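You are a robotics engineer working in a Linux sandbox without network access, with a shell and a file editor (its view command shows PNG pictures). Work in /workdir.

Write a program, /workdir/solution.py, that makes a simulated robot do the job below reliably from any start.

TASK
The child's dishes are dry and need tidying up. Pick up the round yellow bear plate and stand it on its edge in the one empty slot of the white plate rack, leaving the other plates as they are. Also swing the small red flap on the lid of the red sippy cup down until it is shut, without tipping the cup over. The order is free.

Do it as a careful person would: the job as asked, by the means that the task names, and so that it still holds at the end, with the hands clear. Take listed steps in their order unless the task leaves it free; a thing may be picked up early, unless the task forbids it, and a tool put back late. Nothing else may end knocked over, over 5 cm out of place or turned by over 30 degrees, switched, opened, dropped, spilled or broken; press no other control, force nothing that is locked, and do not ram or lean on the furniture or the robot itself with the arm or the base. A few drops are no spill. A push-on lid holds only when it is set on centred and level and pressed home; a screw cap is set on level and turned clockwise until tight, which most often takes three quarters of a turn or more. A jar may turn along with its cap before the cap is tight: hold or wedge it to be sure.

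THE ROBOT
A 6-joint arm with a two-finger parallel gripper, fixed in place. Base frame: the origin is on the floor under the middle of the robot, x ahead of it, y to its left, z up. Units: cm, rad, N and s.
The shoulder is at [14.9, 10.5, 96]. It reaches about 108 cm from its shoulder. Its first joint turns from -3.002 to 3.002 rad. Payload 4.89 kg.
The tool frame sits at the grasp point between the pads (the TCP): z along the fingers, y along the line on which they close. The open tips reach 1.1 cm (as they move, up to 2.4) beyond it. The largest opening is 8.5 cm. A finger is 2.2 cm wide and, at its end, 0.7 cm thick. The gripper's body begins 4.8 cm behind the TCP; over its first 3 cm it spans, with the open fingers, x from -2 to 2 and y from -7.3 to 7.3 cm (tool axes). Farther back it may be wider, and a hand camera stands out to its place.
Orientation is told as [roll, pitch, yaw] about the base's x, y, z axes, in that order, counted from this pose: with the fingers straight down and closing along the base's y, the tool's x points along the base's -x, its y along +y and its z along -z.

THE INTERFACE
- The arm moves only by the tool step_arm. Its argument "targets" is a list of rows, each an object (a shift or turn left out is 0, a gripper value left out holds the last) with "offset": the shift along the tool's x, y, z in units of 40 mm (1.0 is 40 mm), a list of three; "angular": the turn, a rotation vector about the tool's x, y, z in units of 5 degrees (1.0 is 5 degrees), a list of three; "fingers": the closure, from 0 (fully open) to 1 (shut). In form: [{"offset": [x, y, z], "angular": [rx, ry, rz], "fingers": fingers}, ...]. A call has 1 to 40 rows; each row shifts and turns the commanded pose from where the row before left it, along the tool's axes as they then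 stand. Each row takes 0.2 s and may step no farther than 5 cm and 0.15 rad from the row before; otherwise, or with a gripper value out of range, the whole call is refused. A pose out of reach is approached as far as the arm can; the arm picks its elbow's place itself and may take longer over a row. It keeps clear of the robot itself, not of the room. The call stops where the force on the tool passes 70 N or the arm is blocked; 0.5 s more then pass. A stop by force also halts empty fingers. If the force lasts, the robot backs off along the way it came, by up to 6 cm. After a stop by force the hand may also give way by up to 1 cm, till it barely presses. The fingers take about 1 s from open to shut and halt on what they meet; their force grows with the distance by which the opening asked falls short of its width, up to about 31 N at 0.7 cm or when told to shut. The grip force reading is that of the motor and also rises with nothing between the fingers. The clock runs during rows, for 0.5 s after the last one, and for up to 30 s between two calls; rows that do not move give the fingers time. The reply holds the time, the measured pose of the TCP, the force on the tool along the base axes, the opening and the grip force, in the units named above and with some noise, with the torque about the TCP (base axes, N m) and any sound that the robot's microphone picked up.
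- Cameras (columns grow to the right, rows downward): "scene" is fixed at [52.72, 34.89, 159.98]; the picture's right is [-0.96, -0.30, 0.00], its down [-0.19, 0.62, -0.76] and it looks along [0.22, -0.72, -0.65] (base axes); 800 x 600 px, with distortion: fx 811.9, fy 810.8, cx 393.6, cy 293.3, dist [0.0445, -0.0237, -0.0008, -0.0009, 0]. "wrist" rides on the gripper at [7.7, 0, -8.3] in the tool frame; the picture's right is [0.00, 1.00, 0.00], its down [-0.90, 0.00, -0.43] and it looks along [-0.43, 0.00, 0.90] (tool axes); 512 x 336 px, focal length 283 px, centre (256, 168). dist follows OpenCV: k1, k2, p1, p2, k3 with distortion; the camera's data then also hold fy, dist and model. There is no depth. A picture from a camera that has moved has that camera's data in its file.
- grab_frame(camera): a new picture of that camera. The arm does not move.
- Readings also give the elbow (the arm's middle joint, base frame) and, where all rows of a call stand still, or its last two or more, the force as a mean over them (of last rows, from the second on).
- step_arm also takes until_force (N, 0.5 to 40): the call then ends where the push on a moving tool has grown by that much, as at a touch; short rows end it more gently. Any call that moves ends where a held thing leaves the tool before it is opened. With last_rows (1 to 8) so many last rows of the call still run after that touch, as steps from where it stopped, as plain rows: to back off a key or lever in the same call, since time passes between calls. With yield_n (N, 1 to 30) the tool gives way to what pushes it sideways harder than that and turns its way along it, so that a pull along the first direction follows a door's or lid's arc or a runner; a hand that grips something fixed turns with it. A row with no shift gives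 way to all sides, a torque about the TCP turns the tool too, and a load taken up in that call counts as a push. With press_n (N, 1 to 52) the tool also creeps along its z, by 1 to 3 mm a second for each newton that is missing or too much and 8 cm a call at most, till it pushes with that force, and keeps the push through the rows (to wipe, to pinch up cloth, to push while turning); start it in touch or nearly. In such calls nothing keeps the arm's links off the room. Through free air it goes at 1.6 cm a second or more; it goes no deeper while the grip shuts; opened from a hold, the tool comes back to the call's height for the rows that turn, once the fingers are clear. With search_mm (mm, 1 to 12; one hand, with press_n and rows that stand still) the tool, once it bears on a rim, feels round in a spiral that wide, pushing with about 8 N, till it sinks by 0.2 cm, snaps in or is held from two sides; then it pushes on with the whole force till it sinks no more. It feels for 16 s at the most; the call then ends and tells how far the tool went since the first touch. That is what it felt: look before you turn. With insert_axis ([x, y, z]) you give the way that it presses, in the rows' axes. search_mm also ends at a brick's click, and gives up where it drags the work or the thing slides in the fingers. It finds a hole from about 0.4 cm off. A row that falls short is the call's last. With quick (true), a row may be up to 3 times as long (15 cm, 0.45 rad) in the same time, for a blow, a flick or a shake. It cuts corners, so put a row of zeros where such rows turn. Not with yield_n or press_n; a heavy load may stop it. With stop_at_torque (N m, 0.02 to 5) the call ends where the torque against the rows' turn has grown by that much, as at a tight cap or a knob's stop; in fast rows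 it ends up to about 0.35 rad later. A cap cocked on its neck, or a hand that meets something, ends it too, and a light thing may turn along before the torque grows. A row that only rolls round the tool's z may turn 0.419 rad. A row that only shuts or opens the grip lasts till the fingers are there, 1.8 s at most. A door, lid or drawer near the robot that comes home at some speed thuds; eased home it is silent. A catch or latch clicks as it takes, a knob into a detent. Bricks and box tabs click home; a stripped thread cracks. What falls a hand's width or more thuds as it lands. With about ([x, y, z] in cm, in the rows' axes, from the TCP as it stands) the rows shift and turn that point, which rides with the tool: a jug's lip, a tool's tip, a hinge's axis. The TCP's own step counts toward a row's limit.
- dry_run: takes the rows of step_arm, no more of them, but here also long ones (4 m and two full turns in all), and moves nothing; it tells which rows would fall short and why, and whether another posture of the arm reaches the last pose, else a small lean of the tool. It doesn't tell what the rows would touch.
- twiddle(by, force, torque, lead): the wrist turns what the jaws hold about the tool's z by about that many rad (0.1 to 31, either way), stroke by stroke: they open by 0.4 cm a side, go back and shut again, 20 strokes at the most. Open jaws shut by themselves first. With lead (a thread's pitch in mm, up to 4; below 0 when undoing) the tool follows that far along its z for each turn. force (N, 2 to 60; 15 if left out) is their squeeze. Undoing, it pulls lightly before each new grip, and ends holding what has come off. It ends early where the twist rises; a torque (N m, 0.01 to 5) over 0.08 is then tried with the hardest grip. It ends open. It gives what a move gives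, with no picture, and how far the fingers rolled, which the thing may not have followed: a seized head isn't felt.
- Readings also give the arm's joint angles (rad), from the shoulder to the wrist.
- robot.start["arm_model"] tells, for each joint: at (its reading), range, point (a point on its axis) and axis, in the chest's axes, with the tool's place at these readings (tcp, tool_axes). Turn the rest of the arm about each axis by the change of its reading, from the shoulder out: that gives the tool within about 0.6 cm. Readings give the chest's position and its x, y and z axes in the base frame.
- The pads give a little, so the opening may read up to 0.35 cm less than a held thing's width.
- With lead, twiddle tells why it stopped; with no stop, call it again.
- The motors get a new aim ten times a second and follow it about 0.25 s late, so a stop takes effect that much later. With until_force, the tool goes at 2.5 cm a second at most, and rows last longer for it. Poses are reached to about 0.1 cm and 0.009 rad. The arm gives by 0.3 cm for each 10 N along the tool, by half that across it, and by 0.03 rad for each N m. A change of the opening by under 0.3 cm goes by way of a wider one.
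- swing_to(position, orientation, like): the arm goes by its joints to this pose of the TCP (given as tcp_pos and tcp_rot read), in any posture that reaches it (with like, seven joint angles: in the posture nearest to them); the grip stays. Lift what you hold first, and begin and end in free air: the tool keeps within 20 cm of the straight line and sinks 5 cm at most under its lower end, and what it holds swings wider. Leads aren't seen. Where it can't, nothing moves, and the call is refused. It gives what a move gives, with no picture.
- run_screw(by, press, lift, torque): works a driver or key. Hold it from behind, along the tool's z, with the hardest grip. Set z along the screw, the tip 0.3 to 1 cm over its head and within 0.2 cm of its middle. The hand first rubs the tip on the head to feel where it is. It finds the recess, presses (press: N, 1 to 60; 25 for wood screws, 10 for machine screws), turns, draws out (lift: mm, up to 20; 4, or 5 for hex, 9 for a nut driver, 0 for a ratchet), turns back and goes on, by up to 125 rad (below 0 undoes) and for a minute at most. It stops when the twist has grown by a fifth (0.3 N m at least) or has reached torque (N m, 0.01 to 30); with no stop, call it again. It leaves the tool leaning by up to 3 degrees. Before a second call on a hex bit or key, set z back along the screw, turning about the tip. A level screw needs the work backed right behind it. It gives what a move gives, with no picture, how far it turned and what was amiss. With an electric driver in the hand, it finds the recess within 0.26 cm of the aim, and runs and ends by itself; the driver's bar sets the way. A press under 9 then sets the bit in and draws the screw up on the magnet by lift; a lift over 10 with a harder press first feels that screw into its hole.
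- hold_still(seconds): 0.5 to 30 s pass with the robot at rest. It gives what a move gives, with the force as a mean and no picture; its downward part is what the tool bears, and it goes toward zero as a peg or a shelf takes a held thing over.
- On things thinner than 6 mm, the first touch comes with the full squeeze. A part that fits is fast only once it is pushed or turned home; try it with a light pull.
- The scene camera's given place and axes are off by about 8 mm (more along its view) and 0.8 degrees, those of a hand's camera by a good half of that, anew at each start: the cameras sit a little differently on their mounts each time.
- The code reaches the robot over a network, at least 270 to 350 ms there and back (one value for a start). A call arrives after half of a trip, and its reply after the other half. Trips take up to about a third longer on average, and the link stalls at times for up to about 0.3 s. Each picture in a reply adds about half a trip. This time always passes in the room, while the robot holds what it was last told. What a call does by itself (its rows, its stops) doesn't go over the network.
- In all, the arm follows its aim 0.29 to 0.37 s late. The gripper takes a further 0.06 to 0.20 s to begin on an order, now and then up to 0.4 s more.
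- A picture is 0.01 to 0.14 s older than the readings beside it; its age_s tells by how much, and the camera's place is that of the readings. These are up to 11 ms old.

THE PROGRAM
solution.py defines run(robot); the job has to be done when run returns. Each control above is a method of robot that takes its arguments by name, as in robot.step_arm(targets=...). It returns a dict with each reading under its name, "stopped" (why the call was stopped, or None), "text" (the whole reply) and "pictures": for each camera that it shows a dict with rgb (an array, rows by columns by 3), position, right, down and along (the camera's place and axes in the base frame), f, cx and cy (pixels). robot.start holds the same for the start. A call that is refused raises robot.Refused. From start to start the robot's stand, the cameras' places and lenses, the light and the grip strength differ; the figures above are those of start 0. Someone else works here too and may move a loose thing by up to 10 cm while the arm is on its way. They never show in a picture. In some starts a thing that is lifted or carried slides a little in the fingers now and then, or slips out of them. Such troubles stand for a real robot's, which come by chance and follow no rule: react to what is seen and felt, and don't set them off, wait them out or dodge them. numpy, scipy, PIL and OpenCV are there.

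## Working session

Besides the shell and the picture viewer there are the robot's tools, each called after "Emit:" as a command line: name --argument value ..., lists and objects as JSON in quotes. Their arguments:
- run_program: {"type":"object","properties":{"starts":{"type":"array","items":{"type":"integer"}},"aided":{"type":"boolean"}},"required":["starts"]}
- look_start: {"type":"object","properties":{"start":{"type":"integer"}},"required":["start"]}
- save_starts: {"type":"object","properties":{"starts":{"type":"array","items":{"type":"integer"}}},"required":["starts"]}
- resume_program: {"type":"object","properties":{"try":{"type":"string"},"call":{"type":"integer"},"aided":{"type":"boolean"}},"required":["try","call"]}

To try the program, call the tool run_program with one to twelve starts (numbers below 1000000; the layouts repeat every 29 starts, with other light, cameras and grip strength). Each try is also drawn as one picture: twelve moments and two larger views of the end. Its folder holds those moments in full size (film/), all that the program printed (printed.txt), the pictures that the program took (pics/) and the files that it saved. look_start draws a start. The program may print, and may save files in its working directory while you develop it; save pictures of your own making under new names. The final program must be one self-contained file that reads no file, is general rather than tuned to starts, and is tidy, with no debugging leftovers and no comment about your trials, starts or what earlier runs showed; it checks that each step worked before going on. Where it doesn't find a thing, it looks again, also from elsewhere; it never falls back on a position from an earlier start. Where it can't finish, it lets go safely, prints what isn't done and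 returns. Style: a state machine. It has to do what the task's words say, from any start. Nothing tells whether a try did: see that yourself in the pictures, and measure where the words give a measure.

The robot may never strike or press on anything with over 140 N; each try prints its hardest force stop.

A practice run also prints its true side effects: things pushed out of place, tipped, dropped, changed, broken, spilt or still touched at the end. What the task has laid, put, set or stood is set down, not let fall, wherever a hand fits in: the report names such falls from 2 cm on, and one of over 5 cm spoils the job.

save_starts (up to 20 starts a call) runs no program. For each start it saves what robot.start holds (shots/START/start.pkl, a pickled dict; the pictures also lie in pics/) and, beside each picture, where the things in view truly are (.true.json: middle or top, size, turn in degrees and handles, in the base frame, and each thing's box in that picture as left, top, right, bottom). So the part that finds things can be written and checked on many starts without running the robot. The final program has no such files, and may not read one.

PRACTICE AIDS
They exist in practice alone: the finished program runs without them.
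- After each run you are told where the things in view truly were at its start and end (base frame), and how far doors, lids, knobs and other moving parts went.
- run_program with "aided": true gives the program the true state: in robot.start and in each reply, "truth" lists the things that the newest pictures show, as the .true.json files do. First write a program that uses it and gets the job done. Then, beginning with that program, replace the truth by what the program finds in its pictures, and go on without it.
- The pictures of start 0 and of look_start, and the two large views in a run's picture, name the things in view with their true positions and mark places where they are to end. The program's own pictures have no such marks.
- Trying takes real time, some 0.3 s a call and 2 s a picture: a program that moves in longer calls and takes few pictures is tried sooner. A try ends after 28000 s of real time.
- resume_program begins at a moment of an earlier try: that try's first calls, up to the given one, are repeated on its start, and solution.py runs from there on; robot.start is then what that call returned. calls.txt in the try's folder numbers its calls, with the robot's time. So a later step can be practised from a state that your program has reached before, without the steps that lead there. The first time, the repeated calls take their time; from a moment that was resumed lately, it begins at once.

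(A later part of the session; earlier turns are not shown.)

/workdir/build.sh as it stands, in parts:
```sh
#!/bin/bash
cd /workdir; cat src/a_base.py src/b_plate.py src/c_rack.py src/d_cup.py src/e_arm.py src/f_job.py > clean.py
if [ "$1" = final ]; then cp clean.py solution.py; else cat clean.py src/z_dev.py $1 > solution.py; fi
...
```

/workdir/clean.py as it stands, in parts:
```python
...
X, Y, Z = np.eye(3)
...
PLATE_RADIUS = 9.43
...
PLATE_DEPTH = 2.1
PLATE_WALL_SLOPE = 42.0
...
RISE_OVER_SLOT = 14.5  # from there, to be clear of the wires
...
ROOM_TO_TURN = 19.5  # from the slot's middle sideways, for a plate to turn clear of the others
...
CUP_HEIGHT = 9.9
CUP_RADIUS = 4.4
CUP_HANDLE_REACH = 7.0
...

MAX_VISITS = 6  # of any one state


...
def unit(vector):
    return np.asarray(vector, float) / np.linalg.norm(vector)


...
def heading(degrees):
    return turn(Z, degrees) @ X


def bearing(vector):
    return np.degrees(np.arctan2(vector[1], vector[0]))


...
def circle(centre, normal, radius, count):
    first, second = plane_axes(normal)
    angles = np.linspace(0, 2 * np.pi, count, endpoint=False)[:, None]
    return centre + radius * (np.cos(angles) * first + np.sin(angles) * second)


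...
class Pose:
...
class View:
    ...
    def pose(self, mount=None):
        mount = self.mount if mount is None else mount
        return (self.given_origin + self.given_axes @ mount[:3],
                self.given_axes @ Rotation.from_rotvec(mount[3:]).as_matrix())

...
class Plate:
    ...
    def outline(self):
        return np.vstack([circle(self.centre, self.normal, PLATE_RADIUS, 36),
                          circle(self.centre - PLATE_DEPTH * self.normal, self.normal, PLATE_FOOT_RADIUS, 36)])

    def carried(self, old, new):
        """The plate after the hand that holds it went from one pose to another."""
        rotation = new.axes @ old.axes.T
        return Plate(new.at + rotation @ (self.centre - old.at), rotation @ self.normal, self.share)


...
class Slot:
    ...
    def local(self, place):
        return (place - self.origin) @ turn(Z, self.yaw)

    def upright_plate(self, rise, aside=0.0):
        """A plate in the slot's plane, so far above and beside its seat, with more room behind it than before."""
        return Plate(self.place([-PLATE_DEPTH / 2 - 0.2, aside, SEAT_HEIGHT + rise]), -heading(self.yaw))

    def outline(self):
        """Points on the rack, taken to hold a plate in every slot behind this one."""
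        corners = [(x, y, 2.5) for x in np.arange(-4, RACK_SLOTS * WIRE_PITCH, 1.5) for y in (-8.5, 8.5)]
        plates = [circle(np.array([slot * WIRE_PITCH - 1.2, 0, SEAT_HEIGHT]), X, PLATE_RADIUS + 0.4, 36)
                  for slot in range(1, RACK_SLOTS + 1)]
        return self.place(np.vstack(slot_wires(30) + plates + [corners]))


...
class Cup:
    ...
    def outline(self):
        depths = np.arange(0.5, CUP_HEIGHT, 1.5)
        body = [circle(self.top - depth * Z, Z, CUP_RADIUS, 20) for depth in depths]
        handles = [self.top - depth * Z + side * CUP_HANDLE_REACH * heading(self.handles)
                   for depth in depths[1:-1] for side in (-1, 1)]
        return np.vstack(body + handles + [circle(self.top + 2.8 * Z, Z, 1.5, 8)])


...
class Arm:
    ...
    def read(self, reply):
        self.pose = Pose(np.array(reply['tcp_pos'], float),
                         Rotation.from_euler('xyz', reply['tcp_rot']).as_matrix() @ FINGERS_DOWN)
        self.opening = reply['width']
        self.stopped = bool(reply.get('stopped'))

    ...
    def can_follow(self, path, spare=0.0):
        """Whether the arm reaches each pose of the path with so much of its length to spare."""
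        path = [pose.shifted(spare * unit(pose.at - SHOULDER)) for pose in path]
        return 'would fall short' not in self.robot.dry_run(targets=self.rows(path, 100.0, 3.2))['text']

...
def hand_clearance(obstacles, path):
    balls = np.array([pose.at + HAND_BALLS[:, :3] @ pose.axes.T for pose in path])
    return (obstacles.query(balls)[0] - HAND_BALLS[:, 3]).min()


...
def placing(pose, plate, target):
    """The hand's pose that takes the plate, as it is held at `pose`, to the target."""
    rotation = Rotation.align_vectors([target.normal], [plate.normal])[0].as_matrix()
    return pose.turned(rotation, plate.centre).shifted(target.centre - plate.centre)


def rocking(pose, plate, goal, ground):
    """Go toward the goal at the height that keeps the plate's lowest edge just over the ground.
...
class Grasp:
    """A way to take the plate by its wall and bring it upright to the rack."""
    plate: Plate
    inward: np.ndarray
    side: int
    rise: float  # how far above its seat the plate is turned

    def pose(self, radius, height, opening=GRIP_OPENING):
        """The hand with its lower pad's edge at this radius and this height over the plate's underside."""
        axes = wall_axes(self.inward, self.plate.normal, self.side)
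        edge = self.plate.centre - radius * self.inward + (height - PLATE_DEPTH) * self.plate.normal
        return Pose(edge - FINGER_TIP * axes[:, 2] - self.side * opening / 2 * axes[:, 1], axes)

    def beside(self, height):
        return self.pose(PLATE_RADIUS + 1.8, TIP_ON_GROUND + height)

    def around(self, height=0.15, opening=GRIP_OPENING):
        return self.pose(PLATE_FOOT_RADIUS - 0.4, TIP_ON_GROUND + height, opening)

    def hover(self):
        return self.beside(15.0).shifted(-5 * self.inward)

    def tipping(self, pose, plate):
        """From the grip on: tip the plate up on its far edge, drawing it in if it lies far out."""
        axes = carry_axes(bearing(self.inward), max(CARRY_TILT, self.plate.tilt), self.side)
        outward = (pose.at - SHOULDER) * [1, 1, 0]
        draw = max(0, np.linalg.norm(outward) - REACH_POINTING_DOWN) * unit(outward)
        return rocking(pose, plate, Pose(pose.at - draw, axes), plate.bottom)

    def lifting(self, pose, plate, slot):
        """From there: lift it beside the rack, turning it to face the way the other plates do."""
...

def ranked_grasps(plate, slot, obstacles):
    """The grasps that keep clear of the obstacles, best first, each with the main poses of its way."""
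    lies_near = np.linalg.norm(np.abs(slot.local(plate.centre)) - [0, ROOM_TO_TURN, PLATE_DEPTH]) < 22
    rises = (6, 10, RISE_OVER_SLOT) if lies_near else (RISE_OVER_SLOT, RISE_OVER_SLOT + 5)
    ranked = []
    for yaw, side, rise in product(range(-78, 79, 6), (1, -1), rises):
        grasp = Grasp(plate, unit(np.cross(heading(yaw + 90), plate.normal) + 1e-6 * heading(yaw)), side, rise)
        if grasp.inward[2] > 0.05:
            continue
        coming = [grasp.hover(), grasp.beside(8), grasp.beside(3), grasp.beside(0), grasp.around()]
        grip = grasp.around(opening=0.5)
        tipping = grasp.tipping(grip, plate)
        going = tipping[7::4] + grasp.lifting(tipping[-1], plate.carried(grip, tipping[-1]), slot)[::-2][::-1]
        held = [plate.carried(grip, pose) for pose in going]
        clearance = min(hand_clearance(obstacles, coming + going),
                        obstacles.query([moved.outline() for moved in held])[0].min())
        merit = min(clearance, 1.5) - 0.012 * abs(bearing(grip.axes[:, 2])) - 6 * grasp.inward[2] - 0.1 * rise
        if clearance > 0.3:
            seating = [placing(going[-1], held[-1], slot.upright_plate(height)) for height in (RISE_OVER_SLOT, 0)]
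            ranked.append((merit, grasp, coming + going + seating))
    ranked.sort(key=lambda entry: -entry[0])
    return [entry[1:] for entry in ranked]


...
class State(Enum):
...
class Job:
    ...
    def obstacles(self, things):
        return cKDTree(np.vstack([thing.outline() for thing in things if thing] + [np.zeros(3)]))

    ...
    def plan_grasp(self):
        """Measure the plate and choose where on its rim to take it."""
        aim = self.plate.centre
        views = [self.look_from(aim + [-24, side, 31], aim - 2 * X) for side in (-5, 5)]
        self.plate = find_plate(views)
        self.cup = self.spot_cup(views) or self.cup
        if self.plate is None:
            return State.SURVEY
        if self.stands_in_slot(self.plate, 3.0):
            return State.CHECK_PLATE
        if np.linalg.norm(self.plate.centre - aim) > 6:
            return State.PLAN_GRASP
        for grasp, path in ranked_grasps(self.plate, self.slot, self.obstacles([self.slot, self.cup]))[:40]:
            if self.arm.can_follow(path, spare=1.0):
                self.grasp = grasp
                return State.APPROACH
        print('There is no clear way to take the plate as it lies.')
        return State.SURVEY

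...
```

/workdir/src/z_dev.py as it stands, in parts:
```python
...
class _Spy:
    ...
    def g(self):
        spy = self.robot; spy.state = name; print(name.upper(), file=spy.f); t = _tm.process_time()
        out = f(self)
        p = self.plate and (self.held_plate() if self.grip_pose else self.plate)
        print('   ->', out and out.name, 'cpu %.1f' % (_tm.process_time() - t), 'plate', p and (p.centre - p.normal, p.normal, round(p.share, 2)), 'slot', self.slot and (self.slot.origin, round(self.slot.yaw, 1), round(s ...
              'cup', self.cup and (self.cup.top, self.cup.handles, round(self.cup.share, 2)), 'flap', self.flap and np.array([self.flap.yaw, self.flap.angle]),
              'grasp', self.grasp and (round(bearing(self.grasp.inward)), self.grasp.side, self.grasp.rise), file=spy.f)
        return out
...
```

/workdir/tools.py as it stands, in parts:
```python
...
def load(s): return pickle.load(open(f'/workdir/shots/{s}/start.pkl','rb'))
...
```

Emit:
run_program --starts '[100,101,102,103,104,105]'

```text
start 100: the program ran to its end; ended at 126 s after 59 calls; force stops 0; side effects: none; picture: runs/029_start100/film.png
truly, at the start (base frame, cm): yellow bear plate middle [94.0, -11.0, 89.9], turned -90.0 degrees; front plate rack slot top [79.7, -30.9, 89.7], turned -90.0 degrees; sippy cup flap middle [81.6, 2.4, 100.1], turned to 110.0 degrees (shut 0.0, open 120.0); sippy cup lid middle [81.8, 2.4, 95.1], turned -86.0 degrees; red sippy cup middle [81.8, 2.4, 93.2], turned -86.0 degrees
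truly, at the end (base frame, cm): yellow bear plate middle [80.2, -30.9, 98.8], turned 90.0 degrees; front plate rack slot top [79.7, -30.9, 89.7], turned -90.0 degrees; sippy cup flap middle [80.2, 2.2, 99.3], turned to -0.0 degrees (shut 0.0, open 120.0); sippy cup lid middle [81.8, 2.4, 95.1], turned -86.0 degrees; red sippy cup middle [81.8, 2.4, 93.2], turned -86.0 degrees; drying rack rod middle [87.3, 6.4, 88.4], turned to -0.0 degrees (shut -60.0, open 75.0); drying rack rod middle [87.3, 4.6, 88.4], turned to 0.0 degrees (shut -60.0, open 75.0); drying rack rod middle [87.3, 8.3, 88.4], turned to 0.0 degrees (shut -60.0, open 75.0); drying rack rod middle [87.3, 2.7, 88.4], turned to 0.0 degrees (shut -60.0, open 75.0); drying rack rod middle [87.3, 10.1, 88.4], turned to -0.0 degrees (shut -60.0, open 75.0); drying rack rod middle [87.3, 0.8, 88.4], turned to -0.0 degrees (shut -60.0, open 75.0); drying rack rod middle [87.3, -1.0, 88.4], turned to 0.0 degrees (shut -60.0, open 75.0); drying rack rod middle [87.3, -2.9, 88.4], turned to 0.0 degrees (shut -60.0, open 75.0); drying rack rod middle [87.3, -4.7, 88.4], turned to -0.0 degrees (shut -60.0, open 75.0); roll-up drying rack middle [87.3, -6.6, 88.4], turned -90.0 degrees; drying rack rod middle [87.3, -8.4, 88.4], turned to -0.0 degrees (shut -60.0, open 75.0)
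truly, parts that move: sippy cup flap turns from 0 (shut) to 120 (open) degrees: 110 at the start, -0 to 110 on the way, -0 at the end; drying rack rod turns from -60 (shut) to 75 (open) degrees: 0 at the start, 0 to 0 on the way, 0 at the end; drying rack rod turns from -60 (shut) to 75 (open) degrees: -0 at the start, -0 to -0 on the way, -0 at the end; drying rack rod turns from -60 (shut) to 75 (open) degrees: -0 at the start, -0 to -0 on the way, -0 at the end; drying rack rod turns from -60 (shut) to 75 (open) degrees: 0 at the start, 0 to 0 on the way, 0 at the end; drying rack rod turns from -60 (shut) to 75 (open) degrees: 0 at the start, 0 to 0 on the way, 0 at the end; drying rack rod turns from -60 (shut) to 75 (open) degrees: 0 at the start, 0 to 0 on the way, -0 at the end; drying rack rod turns from -60 (shut) to 75 (open) degrees: -0 at the start, -0 to -0 on the way, -0 at the end
Done: the yellow plate stands in the rack and the sippy cup's flap is shut.

start 101: the program ran to its end; ended at 132 s after 59 calls; force stops 0; side effects: none; picture: runs/029_start101/film.png
truly, at the start (base frame, cm): yellow bear plate middle [84.0, -11.0, 89.9], turned -90.0 degrees; front plate rack slot top [69.7, -30.9, 89.7], turned -90.0 degrees; sippy cup flap middle [71.6, 2.4, 100.1], turned to 110.0 degrees (shut 0.0, open 120.0); sippy cup lid middle [71.8, 2.4, 95.1], turned -86.0 degrees; red sippy cup middle [71.8, 2.4, 93.2], turned -86.0 degrees; brown eared plate middle [74.3, -31.1, 99.0], turned -90.0 degrees; drying rack rod middle [77.3, -10.3, 88.4], turned to 0.0 degrees (shut -60.0, open 75.0); drying rack rod middle [77.3, -8.4, 88.4], turned to -0.0 degrees (shut -60.0, open 75.0); drying rack rod middle [77.3, -12.1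, 88.4], turned to -0.0 degrees (shut -60.0, open 75.0); roll-up drying rack middle [77.3, -6.6, 88.4], turned -90.0 degrees; drying rack rod middle [77.3, -14.0, 88.4], turned to 0.0 degrees (shut -60.0, open 75.0); drying rack rod middle [77.3, -4.7, 88.4], turned to 0.0 degrees (shut -60.0, open 75.0); drying rack rod middle [77.3, -15.9, 88.4], turned to -0.0 degrees (shut -60.0, open 75.0); drying rack rod middle [77.3, -2.9, 88.4], turned to 0.0 degrees (shut -60.0, open 75.0); drying rack rod middle [77.3, -17.7, 88.4], turned to 0.0 degrees (shut -60.0, open 75.0); drying rack rod middle [77.3, -1.0, 88.4], turned to -0.0 degrees (shut -60.0, open 75.0)
truly, at the end (base frame, cm): yellow bear plate middle [70.2, -30.9, 98.8], turned 90.0 degrees; front plate rack slot top [69.7, -30.9, 89.7], turned -90.0 degrees; sippy cup flap middle [70.2, 2.3, 99.3], turned to -0.0 degrees (shut 0.0, open 120.0); sippy cup lid middle [71.8, 2.4, 95.1], turned -86.0 degrees; red sippy cup middle [71.8, 2.4, 93.2], turned -86.0 degrees; tap spout middle [88.5, 19.2, 116.5], turned to 0.0 degrees (shut -35.0, open 75.0); drying rack rod middle [77.3, 4.6, 88.4], turned to -0.0 degrees (shut -60.0, open 75.0); drying rack rod middle [77.3, 6.4, 88.4], turned to 0.0 degrees (shut -60.0, open 75.0); drying rack rod middle [77.3, 2.7, 88.4], turned to 0.0 degrees (shut -60.0, open 75.0); drying rack rod middle [77.3, 8.3, 88.4], turned to -0.0 degrees (shut -60.0, open 75.0); drying rack rod middle [77.3, 0.9, 88.4], turned to 0.0 degrees (shut -60.0, open 75.0); drying rack rod middle [77.3, 10.1, 88.4], turned to 0.0 degrees (shut -60.0, open 75.0); drying rack rod middle [77.3, -1.0, 88.4], turned to -0.0 degrees (shut -60.0, open 75.0); drying rack rod middle [77.3, -2.9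, 88.4], turned to 0.0 degrees (shut -60.0, open 75.0); drying rack rod middle [77.3, -4.7, 88.4], turned to -0.0 degrees (shut -60.0, open 75.0); roll-up drying rack middle [77.3, -6.6, 88.4], turned -90.0 degrees
truly, parts that move: sippy cup flap turns from 0 (shut) to 120 (open) degrees: 110 at the start, -0 to 110 on the way, -0 at the end; drying rack rod turns from -60 (shut) to 75 (open) degrees: 0 at the start, 0 to 0 on the way, 0 at the end; drying rack rod turns from -60 (shut) to 75 (open) degrees: -0 at the start, -0 to -0 on the way, 0 at the end; drying rack rod turns from -60 (shut) to 75 (open) degrees: -0 at the start, -0 to -0 on the way, -0 at the end; drying rack rod turns from -60 (shut) to 75 (open) degrees: 0 at the start, 0 to 0 on the way, 0 at the end; drying rack rod turns from -60 (shut) to 75 (open) degrees: 0 at the start, 0 to 0 on the way, -0 at the end; drying rack rod turns from -60 (shut) to 75 (open) degrees: -0 at the start, -0 to -0 on the way, -0 at the end; drying rack rod turns from -60 (shut) to 75 (open) degrees: 0 at the start, 0 to 0 on the way, 0 at the end
Done: the yellow plate stands in the rack and the sippy cup's flap is shut.

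start 102: the program ran to its end; ended at 131 s after 59 calls; force stops 0; side effects: none; picture: runs/029_start102/film.png
truly, at the start (base frame, cm): yellow bear plate middle [89.0, -16.0, 89.9], turned -90.0 degrees; front plate rack slot top [74.7, -35.9, 89.7], turned -90.0 degrees; sippy cup flap middle [76.6, -2.6, 100.1], turned to 110.0 degrees (shut 0.0, open 120.0); sippy cup lid middle [76.8, -2.6, 95.1], turned -86.0 degrees; red sippy cup middle [76.8, -2.6, 93.2], turned -86.0 degrees; drying rack rod middle [82.3, -4.2, 88.4], turned to 0.0 degrees (shut -60.0, open 75.0); drying rack rod middle [82.3, -2.3, 88.4], turned to -0.0 degrees (shut -60.0, open 75.0); drying rack rod middle [82.3, -6.0, 88.4], turned to -0.0 degrees (shut -60.0, open 75.0); drying rack rod middle [82.3, -0.4, 88.4], turned to 0.0 degrees (shut -60.0, open 75.0); drying rack rod middle [82.3, -7.9, 88.4], turned to 0.0 degrees (shut -60.0, open 75.0); drying rack rod middle [82.3, 1.4, 88.4], turned to 0.0 degrees (shut -60.0, open 75.0); drying rack rod middle [82.3, -9.7, 88.4], turned to 0.0 degrees (shut -60.0, open 75.0); drying rack rod middle [82.3, 3.3, 88.4], turned to -0.0 degrees (shut -60.0, open 75.0); roll-up drying rack middle [82.3, -11.6, 88.4], turned -90.0 degrees; drying rack rod middle [82.3, 5.1, 88.4], turned to 0.0 degrees (shut -60.0, open 75.0); drying rack rod middle [82.3, -13.4, 88.4], turned to -0.0 degrees (shut -60.0, open 75.0)
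truly, at the end (base frame, cm): yellow bear plate middle [75.0, -35.9, 98.8], turned 90.0 degrees; front plate rack slot top [74.7, -35.9, 89.7], turned -90.0 degrees; sippy cup flap middle [75.2, -2.8, 99.3], turned to -0.0 degrees (shut 0.0, open 120.0); sippy cup lid middle [76.8, -2.6, 95.1], turned -86.0 degrees; red sippy cup middle [76.8, -2.6, 93.2], turned -86.0 degrees; tap spout middle [93.5, 14.1, 116.5], turned to 0.0 degrees (shut -35.0, open 75.0); drying rack rod middle [82.3, -0.4, 88.4], turned to -0.0 degrees (shut -60.0, open 75.0); drying rack rod middle [82.3, 1.4, 88.4], turned to 0.0 degrees (shut -60.0, open 75.0); drying rack rod middle [82.3, -2.3, 88.4], turned to 0.0 degrees (shut -60.0, open 75.0); drying rack rod middle [82.3, 3.3, 88.4], turned to -0.0 degrees (shut -60.0, open 75.0); drying rack rod middle [82.3, -4.2, 88.4], turned to -0.0 degrees (shut -60.0, open 75.0); drying rack rod middle [82.3, 5.1, 88.4], turned to 0.0 degrees (shut -60.0, open 75.0); drying rack rod middle [82.3, -6.0, 88.4], turned to -0.0 degrees (shut -60.0, open 75.0); drying rack rod middle [82.3, -7.9, 88.4], turned to 0.0 degrees (shut -60.0, open 75.0); drying rack rod middle [82.3, -9.7, 88.4], turned to -0.0 degrees (shut -60.0, open 75.0); roll-up drying rack middle [82.3, -11.6, 88.4], turned -90.0 degrees
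truly, parts that move: sippy cup flap turns from 0 (shut) to 120 (open) degrees: 110 at the start, -0 to 110 on the way, -0 at the end; drying rack rod turns from -60 (shut) to 75 (open) degrees: 0 at the start, 0 to 0 on the way, -0 at the end; drying rack rod turns from -60 (shut) to 75 (open) degrees: -0 at the start, -0 to -0 on the way, 0 at the end; drying rack rod turns from -60 (shut) to 75 (open) degrees: -0 at the start, -0 to -0 on the way, -0 at the end; drying rack rod turns from -60 (shut) to 75 (open) degrees: 0 at the start, 0 to 0 on the way, -0 at the end; drying rack rod turns from -60 (shut) to 75 (open) degrees: 0 at the start, 0 to 0 on the way, 0 at the end; drying rack rod turns from -60 (shut) to 75 (open) degrees: 0 at the start, 0 to 0 on the way, 0 at the end; drying rack rod turns from -60 (shut) to 75 (open) degrees: 0 at the start, 0 to 0 on the way, -0 at the end
Done: the yellow plate stands in the rack and the sippy cup's flap is shut.

start 103: the program ran to its end; ended at 131 s after 59 calls; force stops 0; side effects: none; picture: runs/029_start103/film.png
truly, at the start (base frame, cm): yellow bear plate middle [94.0, -11.0, 89.9], turned -90.0 degrees; front plate rack slot top [79.7, -30.9, 89.7], turned -90.0 degrees; sippy cup flap middle [81.6, 2.4, 100.1], turned to 110.0 degrees (shut 0.0, open 120.0); sippy cup lid middle [81.8, 2.4, 95.1], turned -86.0 degrees; red sippy cup middle [81.8, 2.4, 93.2], turned -86.0 degrees
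truly, at the end (base frame, cm): yellow bear plate middle [80.1, -30.9, 98.8], turned 89.0 degrees; front plate rack slot top [79.7, -30.9, 89.7], turned -90.0 degrees; sippy cup flap middle [80.2, 2.2, 99.3], turned to -0.0 degrees (shut 0.0, open 120.0); sippy cup lid middle [81.8, 2.4, 95.1], turned -86.0 degrees; red sippy cup middle [81.8, 2.4, 93.2], turned -86.0 degrees; tap spout middle [98.5, 19.1, 116.5], turned to 0.0 degrees (shut -35.0, open 75.0); drying rack rod middle [87.3, 4.6, 88.4], turned to -0.0 degrees (shut -60.0, open 75.0); drying rack rod middle [87.3, 6.4, 88.4], turned to 0.0 degrees (shut -60.0, open 75.0); drying rack rod middle [87.3, 2.7, 88.4], turned to 0.0 degrees (shut -60.0, open 75.0); drying rack rod middle [87.3, 8.3, 88.4], turned to -0.0 degrees (shut -60.0, open 75.0); drying rack rod middle [87.3, 0.8, 88.4], turned to 0.0 degrees (shut -60.0, open 75.0); drying rack rod middle [87.3, 10.1, 88.4], turned to 0.0 degrees (shut -60.0, open 75.0); drying rack rod middle [87.3, -1.0, 88.4], turned to -0.0 degrees (shut -60.0, open 75.0); drying rack rod middle [87.3, -2.9, 88.4], turned to 0.0 degrees (shut -60.0, open 75.0); drying rack rod middle [87.3, -4.7, 88.4], turned to -0.0 degrees (shut -60.0, open 75.0); roll-up drying rack middle [87.3, -6.6, 88.4], turned -90.0 degrees
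truly, parts that move: sippy cup flap turns from 0 (shut) to 120 (open) degrees: 110 at the start, -0 to 110 on the way, -0 at the end; drying rack rod turns from -60 (shut) to 75 (open) degrees: -0 at the start, -0 to -0 on the way, -0 at the end; drying rack rod turns from -60 (shut) to 75 (open) degrees: 0 at the start, 0 to 0 on the way, 0 at the end; drying rack rod turns from -60 (shut) to 75 (open) degrees: 0 at the start, 0 to 0 on the way, 0 at the end; drying rack rod turns from -60 (shut) to 75 (open) degrees: -0 at the start, -0 to -0 on the way, -0 at the end; drying rack rod turns from -60 (shut) to 75 (open) degrees: -0 at the start, -0 to -0 on the way, -0 at the end; drying rack rod turns from -60 (shut) to 75 (open) degrees: 0 at the start, 0 to 0 on the way, 0 at the end; drying rack rod turns from -60 (shut) to 75 (open) degrees: 0 at the start, 0 to 0 on the way, -0 at the end
Done: the yellow plate stands in the rack and the sippy cup's flap is shut.

start 104: the program ran to its end; ended at 127 s after 59 calls; force stops 0; side effects: none; picture: runs/029_start104/film.png
truly, at the start (base frame, cm): yellow bear plate middle [84.0, -11.0, 89.9], turned -90.0 degrees; front plate rack slot top [69.7, -30.9, 89.7], turned -90.0 degrees; sippy cup flap middle [71.6, 2.4, 100.1], turned to 110.0 degrees (shut 0.0, open 120.0); sippy cup lid middle [71.8, 2.4, 95.1], turned -86.0 degrees; brown eared plate middle [74.3, -31.1, 99.0], turned -90.0 degrees; red sippy cup middle [71.8, 2.4, 93.2], turned -86.0 degrees
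truly, at the end (base frame, cm): yellow bear plate middle [70.3, -30.9, 98.8], turned 90.0 degrees; front plate rack slot top [69.7, -30.9, 89.7], turned -90.0 degrees; sippy cup flap middle [70.2, 2.2, 99.3], turned to -0.0 degrees (shut 0.0, open 120.0); sippy cup lid middle [71.8, 2.4, 95.1], turned -86.0 degrees; red sippy cup middle [71.8, 2.4, 93.2], turned -86.0 degrees; tap spout middle [88.5, 19.1, 116.5], turned to 0.0 degrees (shut -35.0, open 75.0); drying rack rod middle [77.3, 6.4, 88.4], turned to 0.0 degrees (shut -60.0, open 75.0); drying rack rod middle [77.3, 4.6, 88.4], turned to -0.0 degrees (shut -60.0, open 75.0); drying rack rod middle [77.3, 8.3, 88.4], turned to -0.0 degrees (shut -60.0, open 75.0); drying rack rod middle [77.3, 2.7, 88.4], turned to 0.0 degrees (shut -60.0, open 75.0); drying rack rod middle [77.3, 10.1, 88.4], turned to 0.0 degrees (shut -60.0, open 75.0); drying rack rod middle [77.3, 0.8, 88.4], turned to 0.0 degrees (shut -60.0, open 75.0); drying rack rod middle [77.3, -1.0, 88.4], turned to -0.0 degrees (shut -60.0, open 75.0); drying rack rod middle [77.3, -2.9, 88.4], turned to 0.0 degrees (shut -60.0, open 75.0); drying rack rod middle [77.3, -4.7, 88.4], turned to -0.0 degrees (shut -60.0, open 75.0); roll-up drying rack middle [77.3, -6.6, 88.4], turned -90.0 degrees
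truly, parts that move: sippy cup flap turns from 0 (shut) to 120 (open) degrees: 110 at the start, -0 to 110 on the way, -0 at the end; drying rack rod turns from -60 (shut) to 75 (open) degrees: 0 at the start, 0 to 0 on the way, 0 at the end; drying rack rod turns from -60 (shut) to 75 (open) degrees: -0 at the start, -0 to -0 on the way, -0 at the end; drying rack rod turns from -60 (shut) to 75 (open) degrees: -0 at the start, -0 to -0 on the way, -0 at the end; drying rack rod turns from -60 (shut) to 75 (open) degrees: 0 at the start, 0 to 0 on the way, 0 at the end; drying rack rod turns from -60 (shut) to 75 (open) degrees: -0 at the start, -0 to 0.1 on the way, -0 at the end; drying rack rod turns from -60 (shut) to 75 (open) degrees: 0 at the start, 0 to 0 on the way, 0 at the end; drying rack rod turns from -60 (shut) to 75 (open) degrees: 0 at the start, 0 to 0 on the way, -0 at the end
Done: the yellow plate stands in the rack and the sippy cup's flap is shut.

start 105: the program ran to its end; ended at 131 s after 61 calls; force stops 0; side effects: none; picture: runs/029_start105/film.png
truly, at the start (base frame, cm): yellow bear plate middle [89.0, -16.0, 89.9], turned -90.0 degrees; front plate rack slot top [74.7, -35.9, 89.7], turned -90.0 degrees; sippy cup flap middle [76.6, -2.6, 100.1], turned to 110.0 degrees (shut 0.0, open 120.0); sippy cup lid middle [76.8, -2.6, 95.1], turned -86.0 degrees; red sippy cup middle [76.8, -2.6, 93.2], turned -86.0 degrees
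truly, at the end (base frame, cm): yellow bear plate middle [75.0, -35.9, 98.8], turned 90.0 degrees; front plate rack slot top [74.7, -35.9, 89.7], turned -90.0 degrees; sippy cup flap middle [75.3, -2.8, 99.3], turned to -0.0 degrees (shut 0.0, open 120.0); sippy cup lid middle [76.8, -2.6, 95.1], turned -86.0 degrees; red sippy cup middle [76.8, -2.6, 93.2], turned -86.0 degrees; tap spout middle [93.5, 14.1, 116.5], turned to 0.0 degrees (shut -35.0, open 75.0); drying rack rod middle [82.3, 1.4, 88.4], turned to 0.0 degrees (shut -60.0, open 75.0); drying rack rod middle [82.3, -0.5, 88.4], turned to -0.0 degrees (shut -60.0, open 75.0); drying rack rod middle [82.3, 3.3, 88.4], turned to -0.0 degrees (shut -60.0, open 75.0); drying rack rod middle [82.3, -2.3, 88.4], turned to 0.0 degrees (shut -60.0, open 75.0); drying rack rod middle [82.3, 5.1, 88.4], turned to 0.0 degrees (shut -60.0, open 75.0); drying rack rod middle [82.3, -4.2, 88.4], turned to 0.0 degrees (shut -60.0, open 75.0); drying rack rod middle [82.3, -6.0, 88.4], turned to -0.0 degrees (shut -60.0, open 75.0); drying rack rod middle [82.3, -7.9, 88.4], turned to 0.0 degrees (shut -60.0, open 75.0); drying rack rod middle [82.3, -9.7, 88.4], turned to -0.0 degrees (shut -60.0, open 75.0); roll-up drying rack middle [82.3, -11.6, 88.4], turned -90.0 degrees
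truly, parts that move: sippy cup flap turns from 0 (shut) to 120 (open) degrees: 110 at the start, -0 to 110 on the way, -0 at the end; drying rack rod turns from -60 (shut) to 75 (open) degrees: 0 at the start, 0 to 0 on the way, 0 at the end; drying rack rod turns from -60 (shut) to 75 (open) degrees: -0 at the start, -0 to -0 on the way, -0 at the end; drying rack rod turns from -60 (shut) to 75 (open) degrees: -0 at the start, -0 to -0 on the way, -0 at the end; drying rack rod turns from -60 (shut) to 75 (open) degrees: 0 at the start, 0 to 0 on the way, 0 at the end; drying rack rod turns from -60 (shut) to 75 (open) degrees: -0 at the start, -0.1 to -0 on the way, -0 at the end; drying rack rod turns from -60 (shut) to 75 (open) degrees: 0 at the start, 0 to 0.1 on the way, 0 at the end; drying rack rod turns from -60 (shut) to 75 (open) degrees: 0 at the start, 0 to 0 on the way, -0 at the end
Done: the yellow plate stands in the rack and the sippy cup's flap is shut.
```

View /workdir/runs/029_start105/film.png

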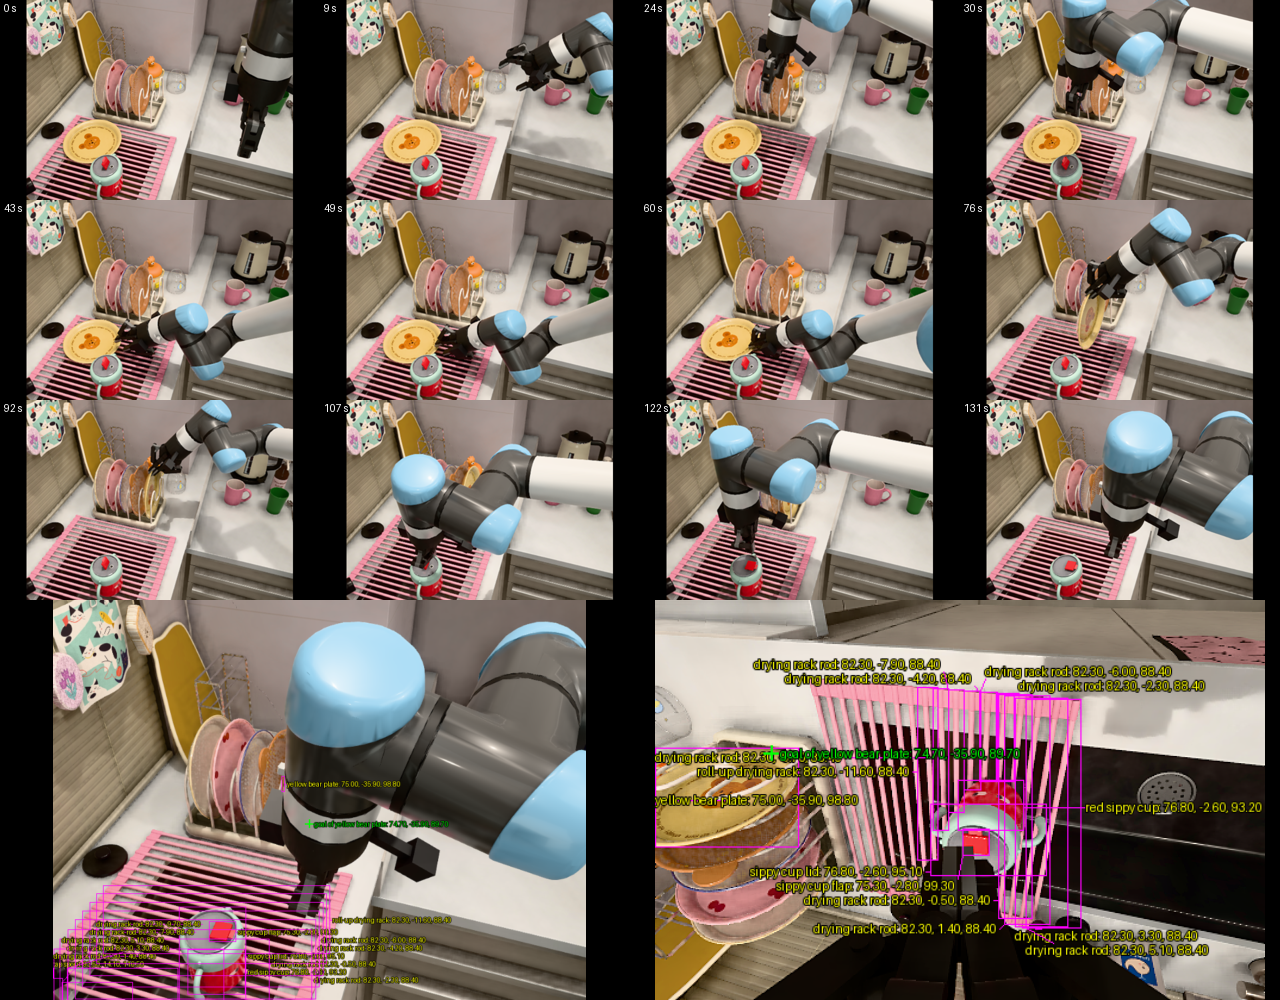

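```bash
cd /workdir && cut -c1-150 runs/029_start105/calls.txt | head -70
```

```text
1 0.2 s grab_frame
2 1.0 s dry_run
3 3.6 s step_arm
4 4.0 s grab_frame
5 9.2 s step_arm
6 9.6 s grab_frame
7 14.0 s step_arm
8 14.4 s grab_frame
9 18.8 s step_arm
10 19.2 s grab_frame
11 23.6 s step_arm
12 24.0 s grab_frame
13 26.7 s step_arm
14 27.1 s grab_frame
15 29.9 s dry_run
16 30.3 s grab_frame
17 34.8 s step_arm
18 35.2 s grab_frame
19 35.9 s grab_frame
20 42.5 s step_arm
21 42.9 s grab_frame
22 43.5 s grab_frame
23 45.7 s step_arm
24 48.2 s step_arm
25 49.3 s step_arm
26 52.6 s step_arm
27 53.8 s step_arm
28 54.9 s step_arm
29 56.7 s step_arm
30 58.4 s step_arm
31 59.8 s step_arm
32 60.1 s grab_frame
33 65.7 s step_arm
34 66.0 s grab_frame
35 75.6 s step_arm
36 76.0 s grab_frame
37 78.0 s step_arm
38 87.2 s step_arm
39 87.5 s grab_frame
40 90.7 s step_arm
41 92.4 s step_arm
42 94.0 s step_arm
43 96.7 s step_arm
44 100.8 s step_arm
45 101.1 s grab_frame
46 104.0 s step_arm
47 104.5 s grab_frame
48 107.2 s step_arm
49 107.5 s grab_frame
50 108.7 s dry_run
51 111.2 s step_arm
52 111.6 s grab_frame
53 115.0 s step_arm
54 117.9 s step_arm
55 120.5 s step_arm
56 122.3 s step_arm
57 124.9 s step_arm
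58 125.3 s grab_frame
59 128.0 s step_arm
60 128.4 s grab_frame
61 131.2 s step_arm
```

```bash
cd /workdir && python sm.py 022; python - <<'E'
import pickle,glob
for d in sorted(glob.glob('runs/022_start*'))[:10]:
    L=pickle.load(open(d+'/log.pkl','rb'))
    print(d[-2:],[(r['tcp_pos'][2],r['contact_force'][2],(r['stopped'] or '')[:12],r.get('heard')) for s,r in L if s=='shut_flap' and 'contact_force' in r and 'pictures' in r and not r['pictures']][1:])
E
ls runs | tail -30
```

```text
022_start52 ok rel [7.9, 7.8, 8.0, None] seat [108.59] Fmax 6 tilt 86 ['(-6, 1, 6)'] []
022_start53 ok rel [8.1, 7.9, 8.3, None] seat [108.68] Fmax 10 tilt 84 ['(-6, 1, 6)'] []
022_start54 ok rel [7.9, 7.8, 7.9, None] seat [108.55] Fmax 5 tilt 85 ['(-6, 1, 6)'] []
022_start55 ok rel [7.9, 7.8, 8.0, None] seat [108.62] Fmax 8 tilt 86 ['(-6, 1, 6)'] []
022_start56 ok rel [8.0, 7.8, 8.1, None] seat [108.61] Fmax 6 tilt 85 ['(6, -1, 6)'] []
022_start57 ok rel [8.0, 7.8, 8.2, None] seat [108.67] Fmax 8 tilt 85 ['(-6, 1, 6)'] []
022_start58 ok rel [8.0, 7.9, 8.1, None] seat [108.59] Fmax 5 tilt 85 ['(-6, 1, 6)'] []
022_start59 ok rel [7.8, 7.8, 7.8, None] seat [109.32] Fmax 4 tilt 87 ['(-6, 1, 6)'] []
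022_start60 ok rel [8.0, 7.8, 8.5, None] seat [109.07] Fmax 5 tilt 86 ['(-6, 1, 6)'] []
022_start61 ok rel [8.0, 7.9, 8.4, None] seat [109.19] Fmax 8 tilt 86 ['(-6, 1, 6)'] []
52 [(103.07, 0.1, '', None), (102.95, 0.2, '', None), (101.95, 1.6, 'stopped in r', 'thud'), (108.21, -0.1, '', None)]
53 [(102.87, 1.0, '', None), (102.99, -0.1, '', None), (101.94, 0.0, 'stopped in r', 'thud'), (108.28, -0.3, '', None)]
54 [(102.89, 0.9, '', None), (102.89, 0.4, '', None), (101.96, 0.9, 'stopped in r', 'thud'), (108.23, -0.2, '', None)]
55 [(102.96, -0.4, '', None), (103.05, -0.1, '', None), (101.94, 0.1, 'stopped in r', 'thud'), (108.26, 1.1, '', None)]
56 [(103.02, 0.5, '', None), (102.89, -0.3, '', None), (101.94, 0.8, 'stopped in r', 'thud'), (108.26, -0.1, '', None)]
57 [(103.01, -0.1, '', None), (103.02, 1.3, '', None), (101.94, 1.0, 'stopped in r', 'thud'), (108.36, -0.3, '', None)]
58 [(103.12, 0.5, '', None), (103.09, -0.3, '', None), (101.95, 0.8, 'stopped in r', 'thud'), (108.18, 0.5, '', None)]
59 [(102.96, -0.2, '', None), (102.9, -0.5, '', None), (101.94, 0.6, 'stopped in r', 'thud'), (108.16, -0.3, '', None)]
60 [(102.92, -0.4, '', None), (103.08, 0.0, '', None), (101.93, 0.0, 'stopped in r', 'thud'), (108.26, -0.9, '', None)]
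61 [(103.05, 0.4, '', None), (102.9, 0.4, '', None), (101.94, 0.6, 'stopped in r', 'thud'), (108.2, -0.3, '', None)]
021_start46
021_start50
022_start52
022_start53
022_start54
022_start55
022_start56
022_start57
022_start58
022_start59
022_start60
022_start61
023_start62
023_start63
024_start62
024_start64
024_start65
024_start66
024_start67
024_start68
025_start66
026_start61
027_start66
028_start66
029_start100
029_start101
029_start102
029_start103
029_start104
029_start105
```

```bash
cd /workdir && cp -r src src_v2 && python - <<'E'
import re
def sub(path, old, new):
    s=open(path).read(); assert s.count(old)==1,(path,old,s.count(old)); open(path,'w').write(s.replace(old,new))

sub('src/b_plate.py','''    def carried(self, old, new):''','''    def clearance(self, points):
        """How far the nearest of these points lies outside the plate."""
        height = (points - self.centre) @ self.normal
        past_rim = np.linalg.norm(np.cross(points - self.centre, self.normal), axis=1) - PLATE_RADIUS
        slope = np.radians(PLATE_WALL_SLOPE)
        past_wall = past_rim * np.sin(slope) - height * np.cos(slope)
        return np.max([height, -PLATE_DEPTH - height, past_rim, past_wall], axis=0).min()

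    def carried(self, old, new):''')

sub('src/d_cup.py','''        depths = np.arange(0.5, CUP_HEIGHT, 1.5)
        body = [circle(self.top - depth * Z, Z, CUP_RADIUS, 20) for depth in depths]
        handles = [self.top - depth * Z + side * CUP_HANDLE_REACH * heading(self.handles)
                   for depth in depths[1:-1] for side in (-1, 1)]
''','''        depths = np.arange(0.5, CUP_HEIGHT, 0.75)
        body = [circle(self.top - depth * Z, Z, CUP_RADIUS, 32) for depth in depths]
        handles = [self.top - depth * Z + side * reach * heading(self.handles)
                   for depth in depths[2:-2] for side in (-1, 1) for reach in (CUP_RADIUS + 1.3, CUP_HANDLE_REACH)]
''')

sub('src/e_arm.py','''    rise: float  # how far above its seat the plate is turned
''','''    sidestep: float  # how far the plate goes to the left while it is tipped up
    rise: float      # how far above its seat the plate is turned
''')
sub('src/e_arm.py','''        return rocking(pose, plate, Pose(pose.at - draw, axes), plate.bottom)
''','''        aside = self.sidestep * np.cross(Z, unit(outward))
        return rocking(pose, plate, Pose(pose.at - draw + aside, axes), plate.bottom)
''')
s=open('src/e_arm.py').read()
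i=s.index('def ranked_grasps')
s=s[:i]+'''def ranked_grasps(plate, slot, obstacles, sidesteps):
    """The grasps that keep clear of the obstacles, best first, each with the main poses of its way."""
    lies_near = np.linalg.norm(np.abs(slot.local(plate.centre)) - [0, ROOM_TO_TURN, PLATE_DEPTH]) < 22
    rises = (6, 10, RISE_OVER_SLOT) if lies_near else (RISE_OVER_SLOT, RISE_OVER_SLOT + 5)
    crowding = max(0, 0.6 - plate.clearance(obstacles.data))
    ranked = []
    for yaw, side, sidestep, rise in product(range(-78, 79, 6), (1, -1), sidesteps, rises):
        inward = unit(np.cross(heading(yaw + 90), plate.normal) + 1e-6 * heading(yaw))
        grasp = Grasp(plate, inward, side, sidestep, rise)
        coming = [grasp.hover(), grasp.beside(8), grasp.beside(3), grasp.beside(0), grasp.around()]
        if inward[2] > 0.05 or hand_clearance(obstacles, coming) < LEAST_CLEARANCE:
            continue
        grip = grasp.around(opening=0.5)
        tipping = grasp.tipping(grip, plate)
        going = tipping[1::2] + grasp.lifting(tipping[-1], plate.carried(grip, tipping[-1]), slot)[::-2][::-1]
        held = [plate.carried(grip, pose) for pose in going]
        clearance = min(hand_clearance(obstacles, coming + going),
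                        crowding + min(moved.clearance(obstacles.data) for moved in held))
        merit = min(clearance, 1.5) - 0.012 * abs(bearing(grip.axes[:, 2])) - 6 * inward[2] - 0.1 * rise
        if clearance > LEAST_CLEARANCE:
            seating = [placing(going[-1], held[-1], slot.upright_plate(height)) for height in (RISE_OVER_SLOT, 0)]
            ranked.append((merit, grasp, coming + going[3:] + seating))
    ranked.sort(key=lambda entry: -entry[0])
    return [entry[1:] for entry in ranked]
'''
open('src/e_arm.py','w').write(s)
sub('src/a_base.py','''MAX_VISITS = 6  # of any one state
''','''LEAST_CLEARANCE = 0.4  # of the hand and the plate from other things
MAX_VISITS = 6  # of any one state
''')
sub('src/f_job.py','''        for grasp, path in ranked_grasps(self.plate, self.slot, self.obstacles([self.slot, self.cup]))[:40]:
            if self.arm.can_follow(path, spare=1.0):
                self.grasp = grasp
                return State.APPROACH
''','''        obstacles = self.obstacles([self.slot, self.cup])
        for sidesteps in ((0,), (-5, 5)):
            for grasp, path in ranked_grasps(self.plate, self.slot, obstacles, sidesteps)[:30]:
                if self.arm.can_follow(path, spare=1.0):
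                    self.grasp = grasp
                    return State.APPROACH
''')
E
./build.sh && cat > tmp/nom.py <<'E'
import sys,time
exec(open('/workdir/clean.py').read())
np.set_printoptions(precision=2,suppress=True,linewidth=170)
for sh in ([0,0,0],[5,5,0],[-5,5,0],[5,-5,0],[-5,-5,0]):
    sh=np.array(sh,float)
    slot=Slot(np.array([74.7,-35.9,88.])+sh,0.0)
    p=Plate(np.array([89,-16,90.95])+sh,Z.copy()); c=Cup(np.array([76.8,-2.6,98.75])+sh,96)
    obs=cKDTree(np.vstack([slot.outline(),c.outline()]))
    t=time.time(); r=ranked_grasps(p,slot,obs,(0,))
    print(sh,'%.1fs'%(time.time()-t),len(r),'start clearance %.2f'%p.clearance(obs.data),len(r[0][1]),[(round(bearing(g.inward)),g.side,g.rise) for g,_ in r[:6]])
E
python tmp/nom.py
```

```text
[0. 0. 0.] 0.3s 10 start clearance 1.97 34 [(-6, 1, 6), (0, 1, 6), (-6, 1, 10), (-12, 1, 6), (0, 1, 10), (-6, 1, 14.5)]
[5. 5. 0.] 0.3s 21 start clearance 1.97 34 [(-6, 1, 6), (6, -1, 6), (0, 1, 6), (12, -1, 6), (0, 1, 10), (-6, 1, 10)]
[-5.  5.  0.] 0.3s 10 start clearance 1.97 34 [(-6, 1, 6), (0, 1, 6), (-6, 1, 10), (-12, 1, 6), (0, 1, 10), (-6, 1, 14.5)]Traceback (most recent call last):
  File "/workdir/tmp/nom.py", line 10, in <module>
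    print(sh,'%.1fs'%(time.time()-t),len(r),'start clearance %.2f'%p.clearance(obs.data),len(r[0][1]),[(round(bearing(g.inward)),g.side,g.rise) for g,_ in r[:6]])
                                                                                             ~^^^
IndexError: list index out of range
```

```bash
cd /workdir && cat > tmp/nom.py <<'E'
import sys,time
exec(open('/workdir/clean.py').read())
np.set_printoptions(precision=1,suppress=True,linewidth=220)
for sh in ([0,0,0],[5,5,0],[-5,5,0],[5,-5,0],[-5,-5,0]):
    sh=np.array(sh,float)
    slot=Slot(np.array([74.7,-35.9,88.])+sh,0.0)
    p=Plate(np.array([89,-16,90.95])+sh,Z.copy()); c=Cup(np.array([76.8,-2.6,98.75])+sh,96)
    obs=cKDTree(np.vstack([slot.outline(),c.outline()]))
    for ss in ((0,),(-2,2,-4,4)):
        r=ranked_grasps(p,slot,obs,ss)
        print(sh,len(r),[(round(bearing(g.inward)),g.side,g.sidestep,g.rise) for g,_ in r[:6]])
    for yaw,side in ((-6,1),(6,-1)):
        g=Grasp(p,heading(yaw),side,0,6); grip=g.around(opening=0.5); tip=g.tipping(grip,p)
        going=tip[1::2]+g.lifting(tip[-1],p.carried(grip,tip[-1]),slot)[::-2][::-1]
        held=[p.carried(grip,q) for q in going]
        print('  ',yaw,side,'hand coming %.1f'%hand_clearance(obs,[g.beside(0),g.around()]),'going %.1f'%hand_clearance(obs,going))
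        print('    rack',np.array([h.clearance(slot.outline()) for h in held])[:22]); print('    cup ',np.array([h.clearance(c.outline()) for h in held])[:22])
E
python tmp/nom.py
```

```text
[0. 0. 0.] 10 [(-6, 1, 0, 6), (0, 1, 0, 6), (-6, 1, 0, 10), (-12, 1, 0, 6), (0, 1, 0, 10), (-6, 1, 0, 14.5)]
[0. 0. 0.] 42 [(0, 1, 2, 6), (0, 1, 4, 6), (-6, 1, 2, 6), (-6, 1, 4, 6), (6, -1, 2, 6), (12, -1, 2, 6)]
   -6 1 hand coming 1.9 going 2.4
    rack [2.1 2.3 2.2 2.  1.5 1.5 1.5 1.4 1.5 1.5 1.6 1.1 1.2 1.2 1.  1.4 1.9 3.1 4.2 5.6 6.1 5. ]
    cup  [3.6 3.5 3.5 3.4 3.6 3.7 3.8 4.  4.1 4.1 4.2 4.4 4.5 4.4 4.3 4.6 5.  4.8 5.1 6.1 7.1 7.7]
   6 -1 hand coming 1.5 going 1.9
    rack [2.2 2.1 2.  1.6 1.4 1.3 0.9 0.8 0.7 0.5 0.5 0.5 0.4 0.7 1.4 1.9 2.7 3.9 4.7 6.2 7.6 9.1]
    cup  [3.6 3.6 3.5 3.4 3.3 3.7 3.6 3.5 3.5 3.5 3.7 4.  4.2 3.9 3.3 2.3 2.  1.6 2.3 2.9 2.9 2.6]
[5. 5. 0.] 21 [(-6, 1, 0, 6), (6, -1, 0, 6), (0, 1, 0, 6), (12, -1, 0, 6), (0, 1, 0, 10), (-6, 1, 0, 10)]
[5. 5. 0.] 30 [(0, 1, 2, 6), (-6, 1, 2, 6), (0, 1, 2, 10), (-6, 1, 4, 6), (-6, 1, 2, 10), (6, -1, 2, 6)]
   -6 1 hand coming 1.9 going 2.4
    rack [2.1 2.3 2.3 2.2 1.8 1.6 1.7 1.7 1.8 1.9 1.8 1.8 1.5 1.4 1.4 1.5 2.1 3.2 4.2 5.6 6.1 5. ]
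    cup  [3.5 3.2 3.  2.8 2.8 3.  2.8 2.9 2.8 2.7 2.8 3.1 3.3 3.4 3.7 4.1 4.7 4.6 5.  6.1 7.1 7.7]
   6 -1 hand coming 1.5 going 1.9
    rack [2.2 2.3 2.2 1.7 1.6 1.6 1.6 1.5 1.6 1.5 1.4 1.4 1.3 1.5 1.4 2.  2.9 4.  4.7 6.2 7.6 9.1]
    cup  [3.4 3.2 2.9 2.7 2.3 2.6 2.5 2.2 1.9 1.7 1.8 2.2 2.5 2.5 2.3 1.8 1.8 1.6 2.3 2.9 2.9 2.6]
[-5.  5.  0.] 10 [(-6, 1, 0, 6), (0, 1, 0, 6), (-6, 1, 0, 10), (-12, 1, 0, 6), (0, 1, 0, 10), (-6, 1, 0, 14.5)]
[-5.  5.  0.] 42 [(0, 1, 2, 6), (0, 1, 4, 6), (-6, 1, 2, 6), (-6, 1, 4, 6), (6, -1, 2, 6), (12, -1, 2, 6)]
   -6 1 hand coming 1.9 going 2.4
    rack [2.1 2.3 2.2 2.  1.5 1.5 1.5 1.4 1.5 1.5 1.6 1.1 1.2 1.2 1.  1.4 1.9 3.1 4.2 5.6 6.1 5. ]
    cup  [3.6 3.5 3.5 3.4 3.6 3.7 3.8 4.  4.1 4.1 4.2 4.4 4.5 4.4 4.3 4.6 5.  4.8 5.1 6.1 7.1 7.7]
   6 -1 hand coming 1.5 going 1.9
    rack [2.2 2.1 2.  1.6 1.4 1.3 0.9 0.8 0.7 0.5 0.5 0.5 0.4 0.7 1.4 1.9 2.7 3.9 4.7 6.2 7.6 9.1]
    cup  [3.6 3.6 3.5 3.4 3.3 3.7 3.6 3.5 3.5 3.5 3.7 4.  4.2 3.9 3.3 2.3 2.  1.6 2.3 2.9 2.9 2.6]
[ 5. -5.  0.] 0 []
[ 5. -5.  0.] 3 [(-12, 1, -2, 6), (-12, 1, -2, 10), (-12, 1, -2, 14.5)]
   -6 1 hand coming 1.9 going 2.3
    rack [2.2 2.5 2.6 2.6 2.4 2.5 2.7 2.7 2.8 3.  3.  2.8 2.8 2.6 2.4 2.1 2.5 3.3 4.3 5.6 6.1 5. ]
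    cup  [ 3.1  2.6  2.   1.5  1.3  1.2  0.8  0.4  0.  -0.4 -0.3  0.   0.5  1.2  2.2  3.2  3.8  4.4  4.9  6.1  7.1  7.7]
   6 -1 hand coming 1.5 going 1.9
    rack [2.3 2.6 2.4 2.2 2.4 2.7 2.7 2.7 2.8 3.  2.9 2.8 2.7 2.7 2.7 3.  3.5 4.2 4.8 6.2 7.6 9.1]
    cup  [ 3.1  2.4  1.9  1.3  0.7  0.6  0.3 -0.2 -0.4 -0.6 -0.6 -0.7 -0.4  0.1  0.6  0.8  1.3  1.5  2.3  2.9  2.9  2.6]
[-5. -5.  0.] 10 [(-6, 1, 0, 6), (0, 1, 0, 6), (-6, 1, 0, 10), (-12, 1, 0, 6), (0, 1, 0, 10), (-6, 1, 0, 14.5)]
[-5. -5.  0.] 42 [(0, 1, 2, 6), (0, 1, 4, 6), (-6, 1, 2, 6), (-6, 1, 4, 6), (6, -1, 2, 6), (12, -1, 2, 6)]
   -6 1 hand coming 1.9 going 2.4
    rack [2.1 2.3 2.2 2.  1.5 1.5 1.5 1.4 1.5 1.5 1.6 1.1 1.2 1.2 1.  1.4 1.9 3.1 4.2 5.6 6.1 5. ]
    cup  [3.6 3.5 3.5 3.4 3.6 3.7 3.8 4.  4.1 4.1 4.2 4.4 4.5 4.4 4.3 4.6 5.  4.8 5.1 6.1 7.1 7.7]
   6 -1 hand coming 1.5 going 1.9
    rack [2.2 2.1 2.  1.6 1.4 1.3 0.9 0.8 0.7 0.5 0.5 0.5 0.4 0.7 1.4 1.9 2.7 3.9 4.7 6.2 7.6 9.1]
    cup  [3.6 3.6 3.5 3.4 3.3 3.7 3.6 3.5 3.5 3.5 3.7 4.  4.2 3.9 3.3 2.3 2.  1.6 2.3 2.9 2.9 2.6]
```

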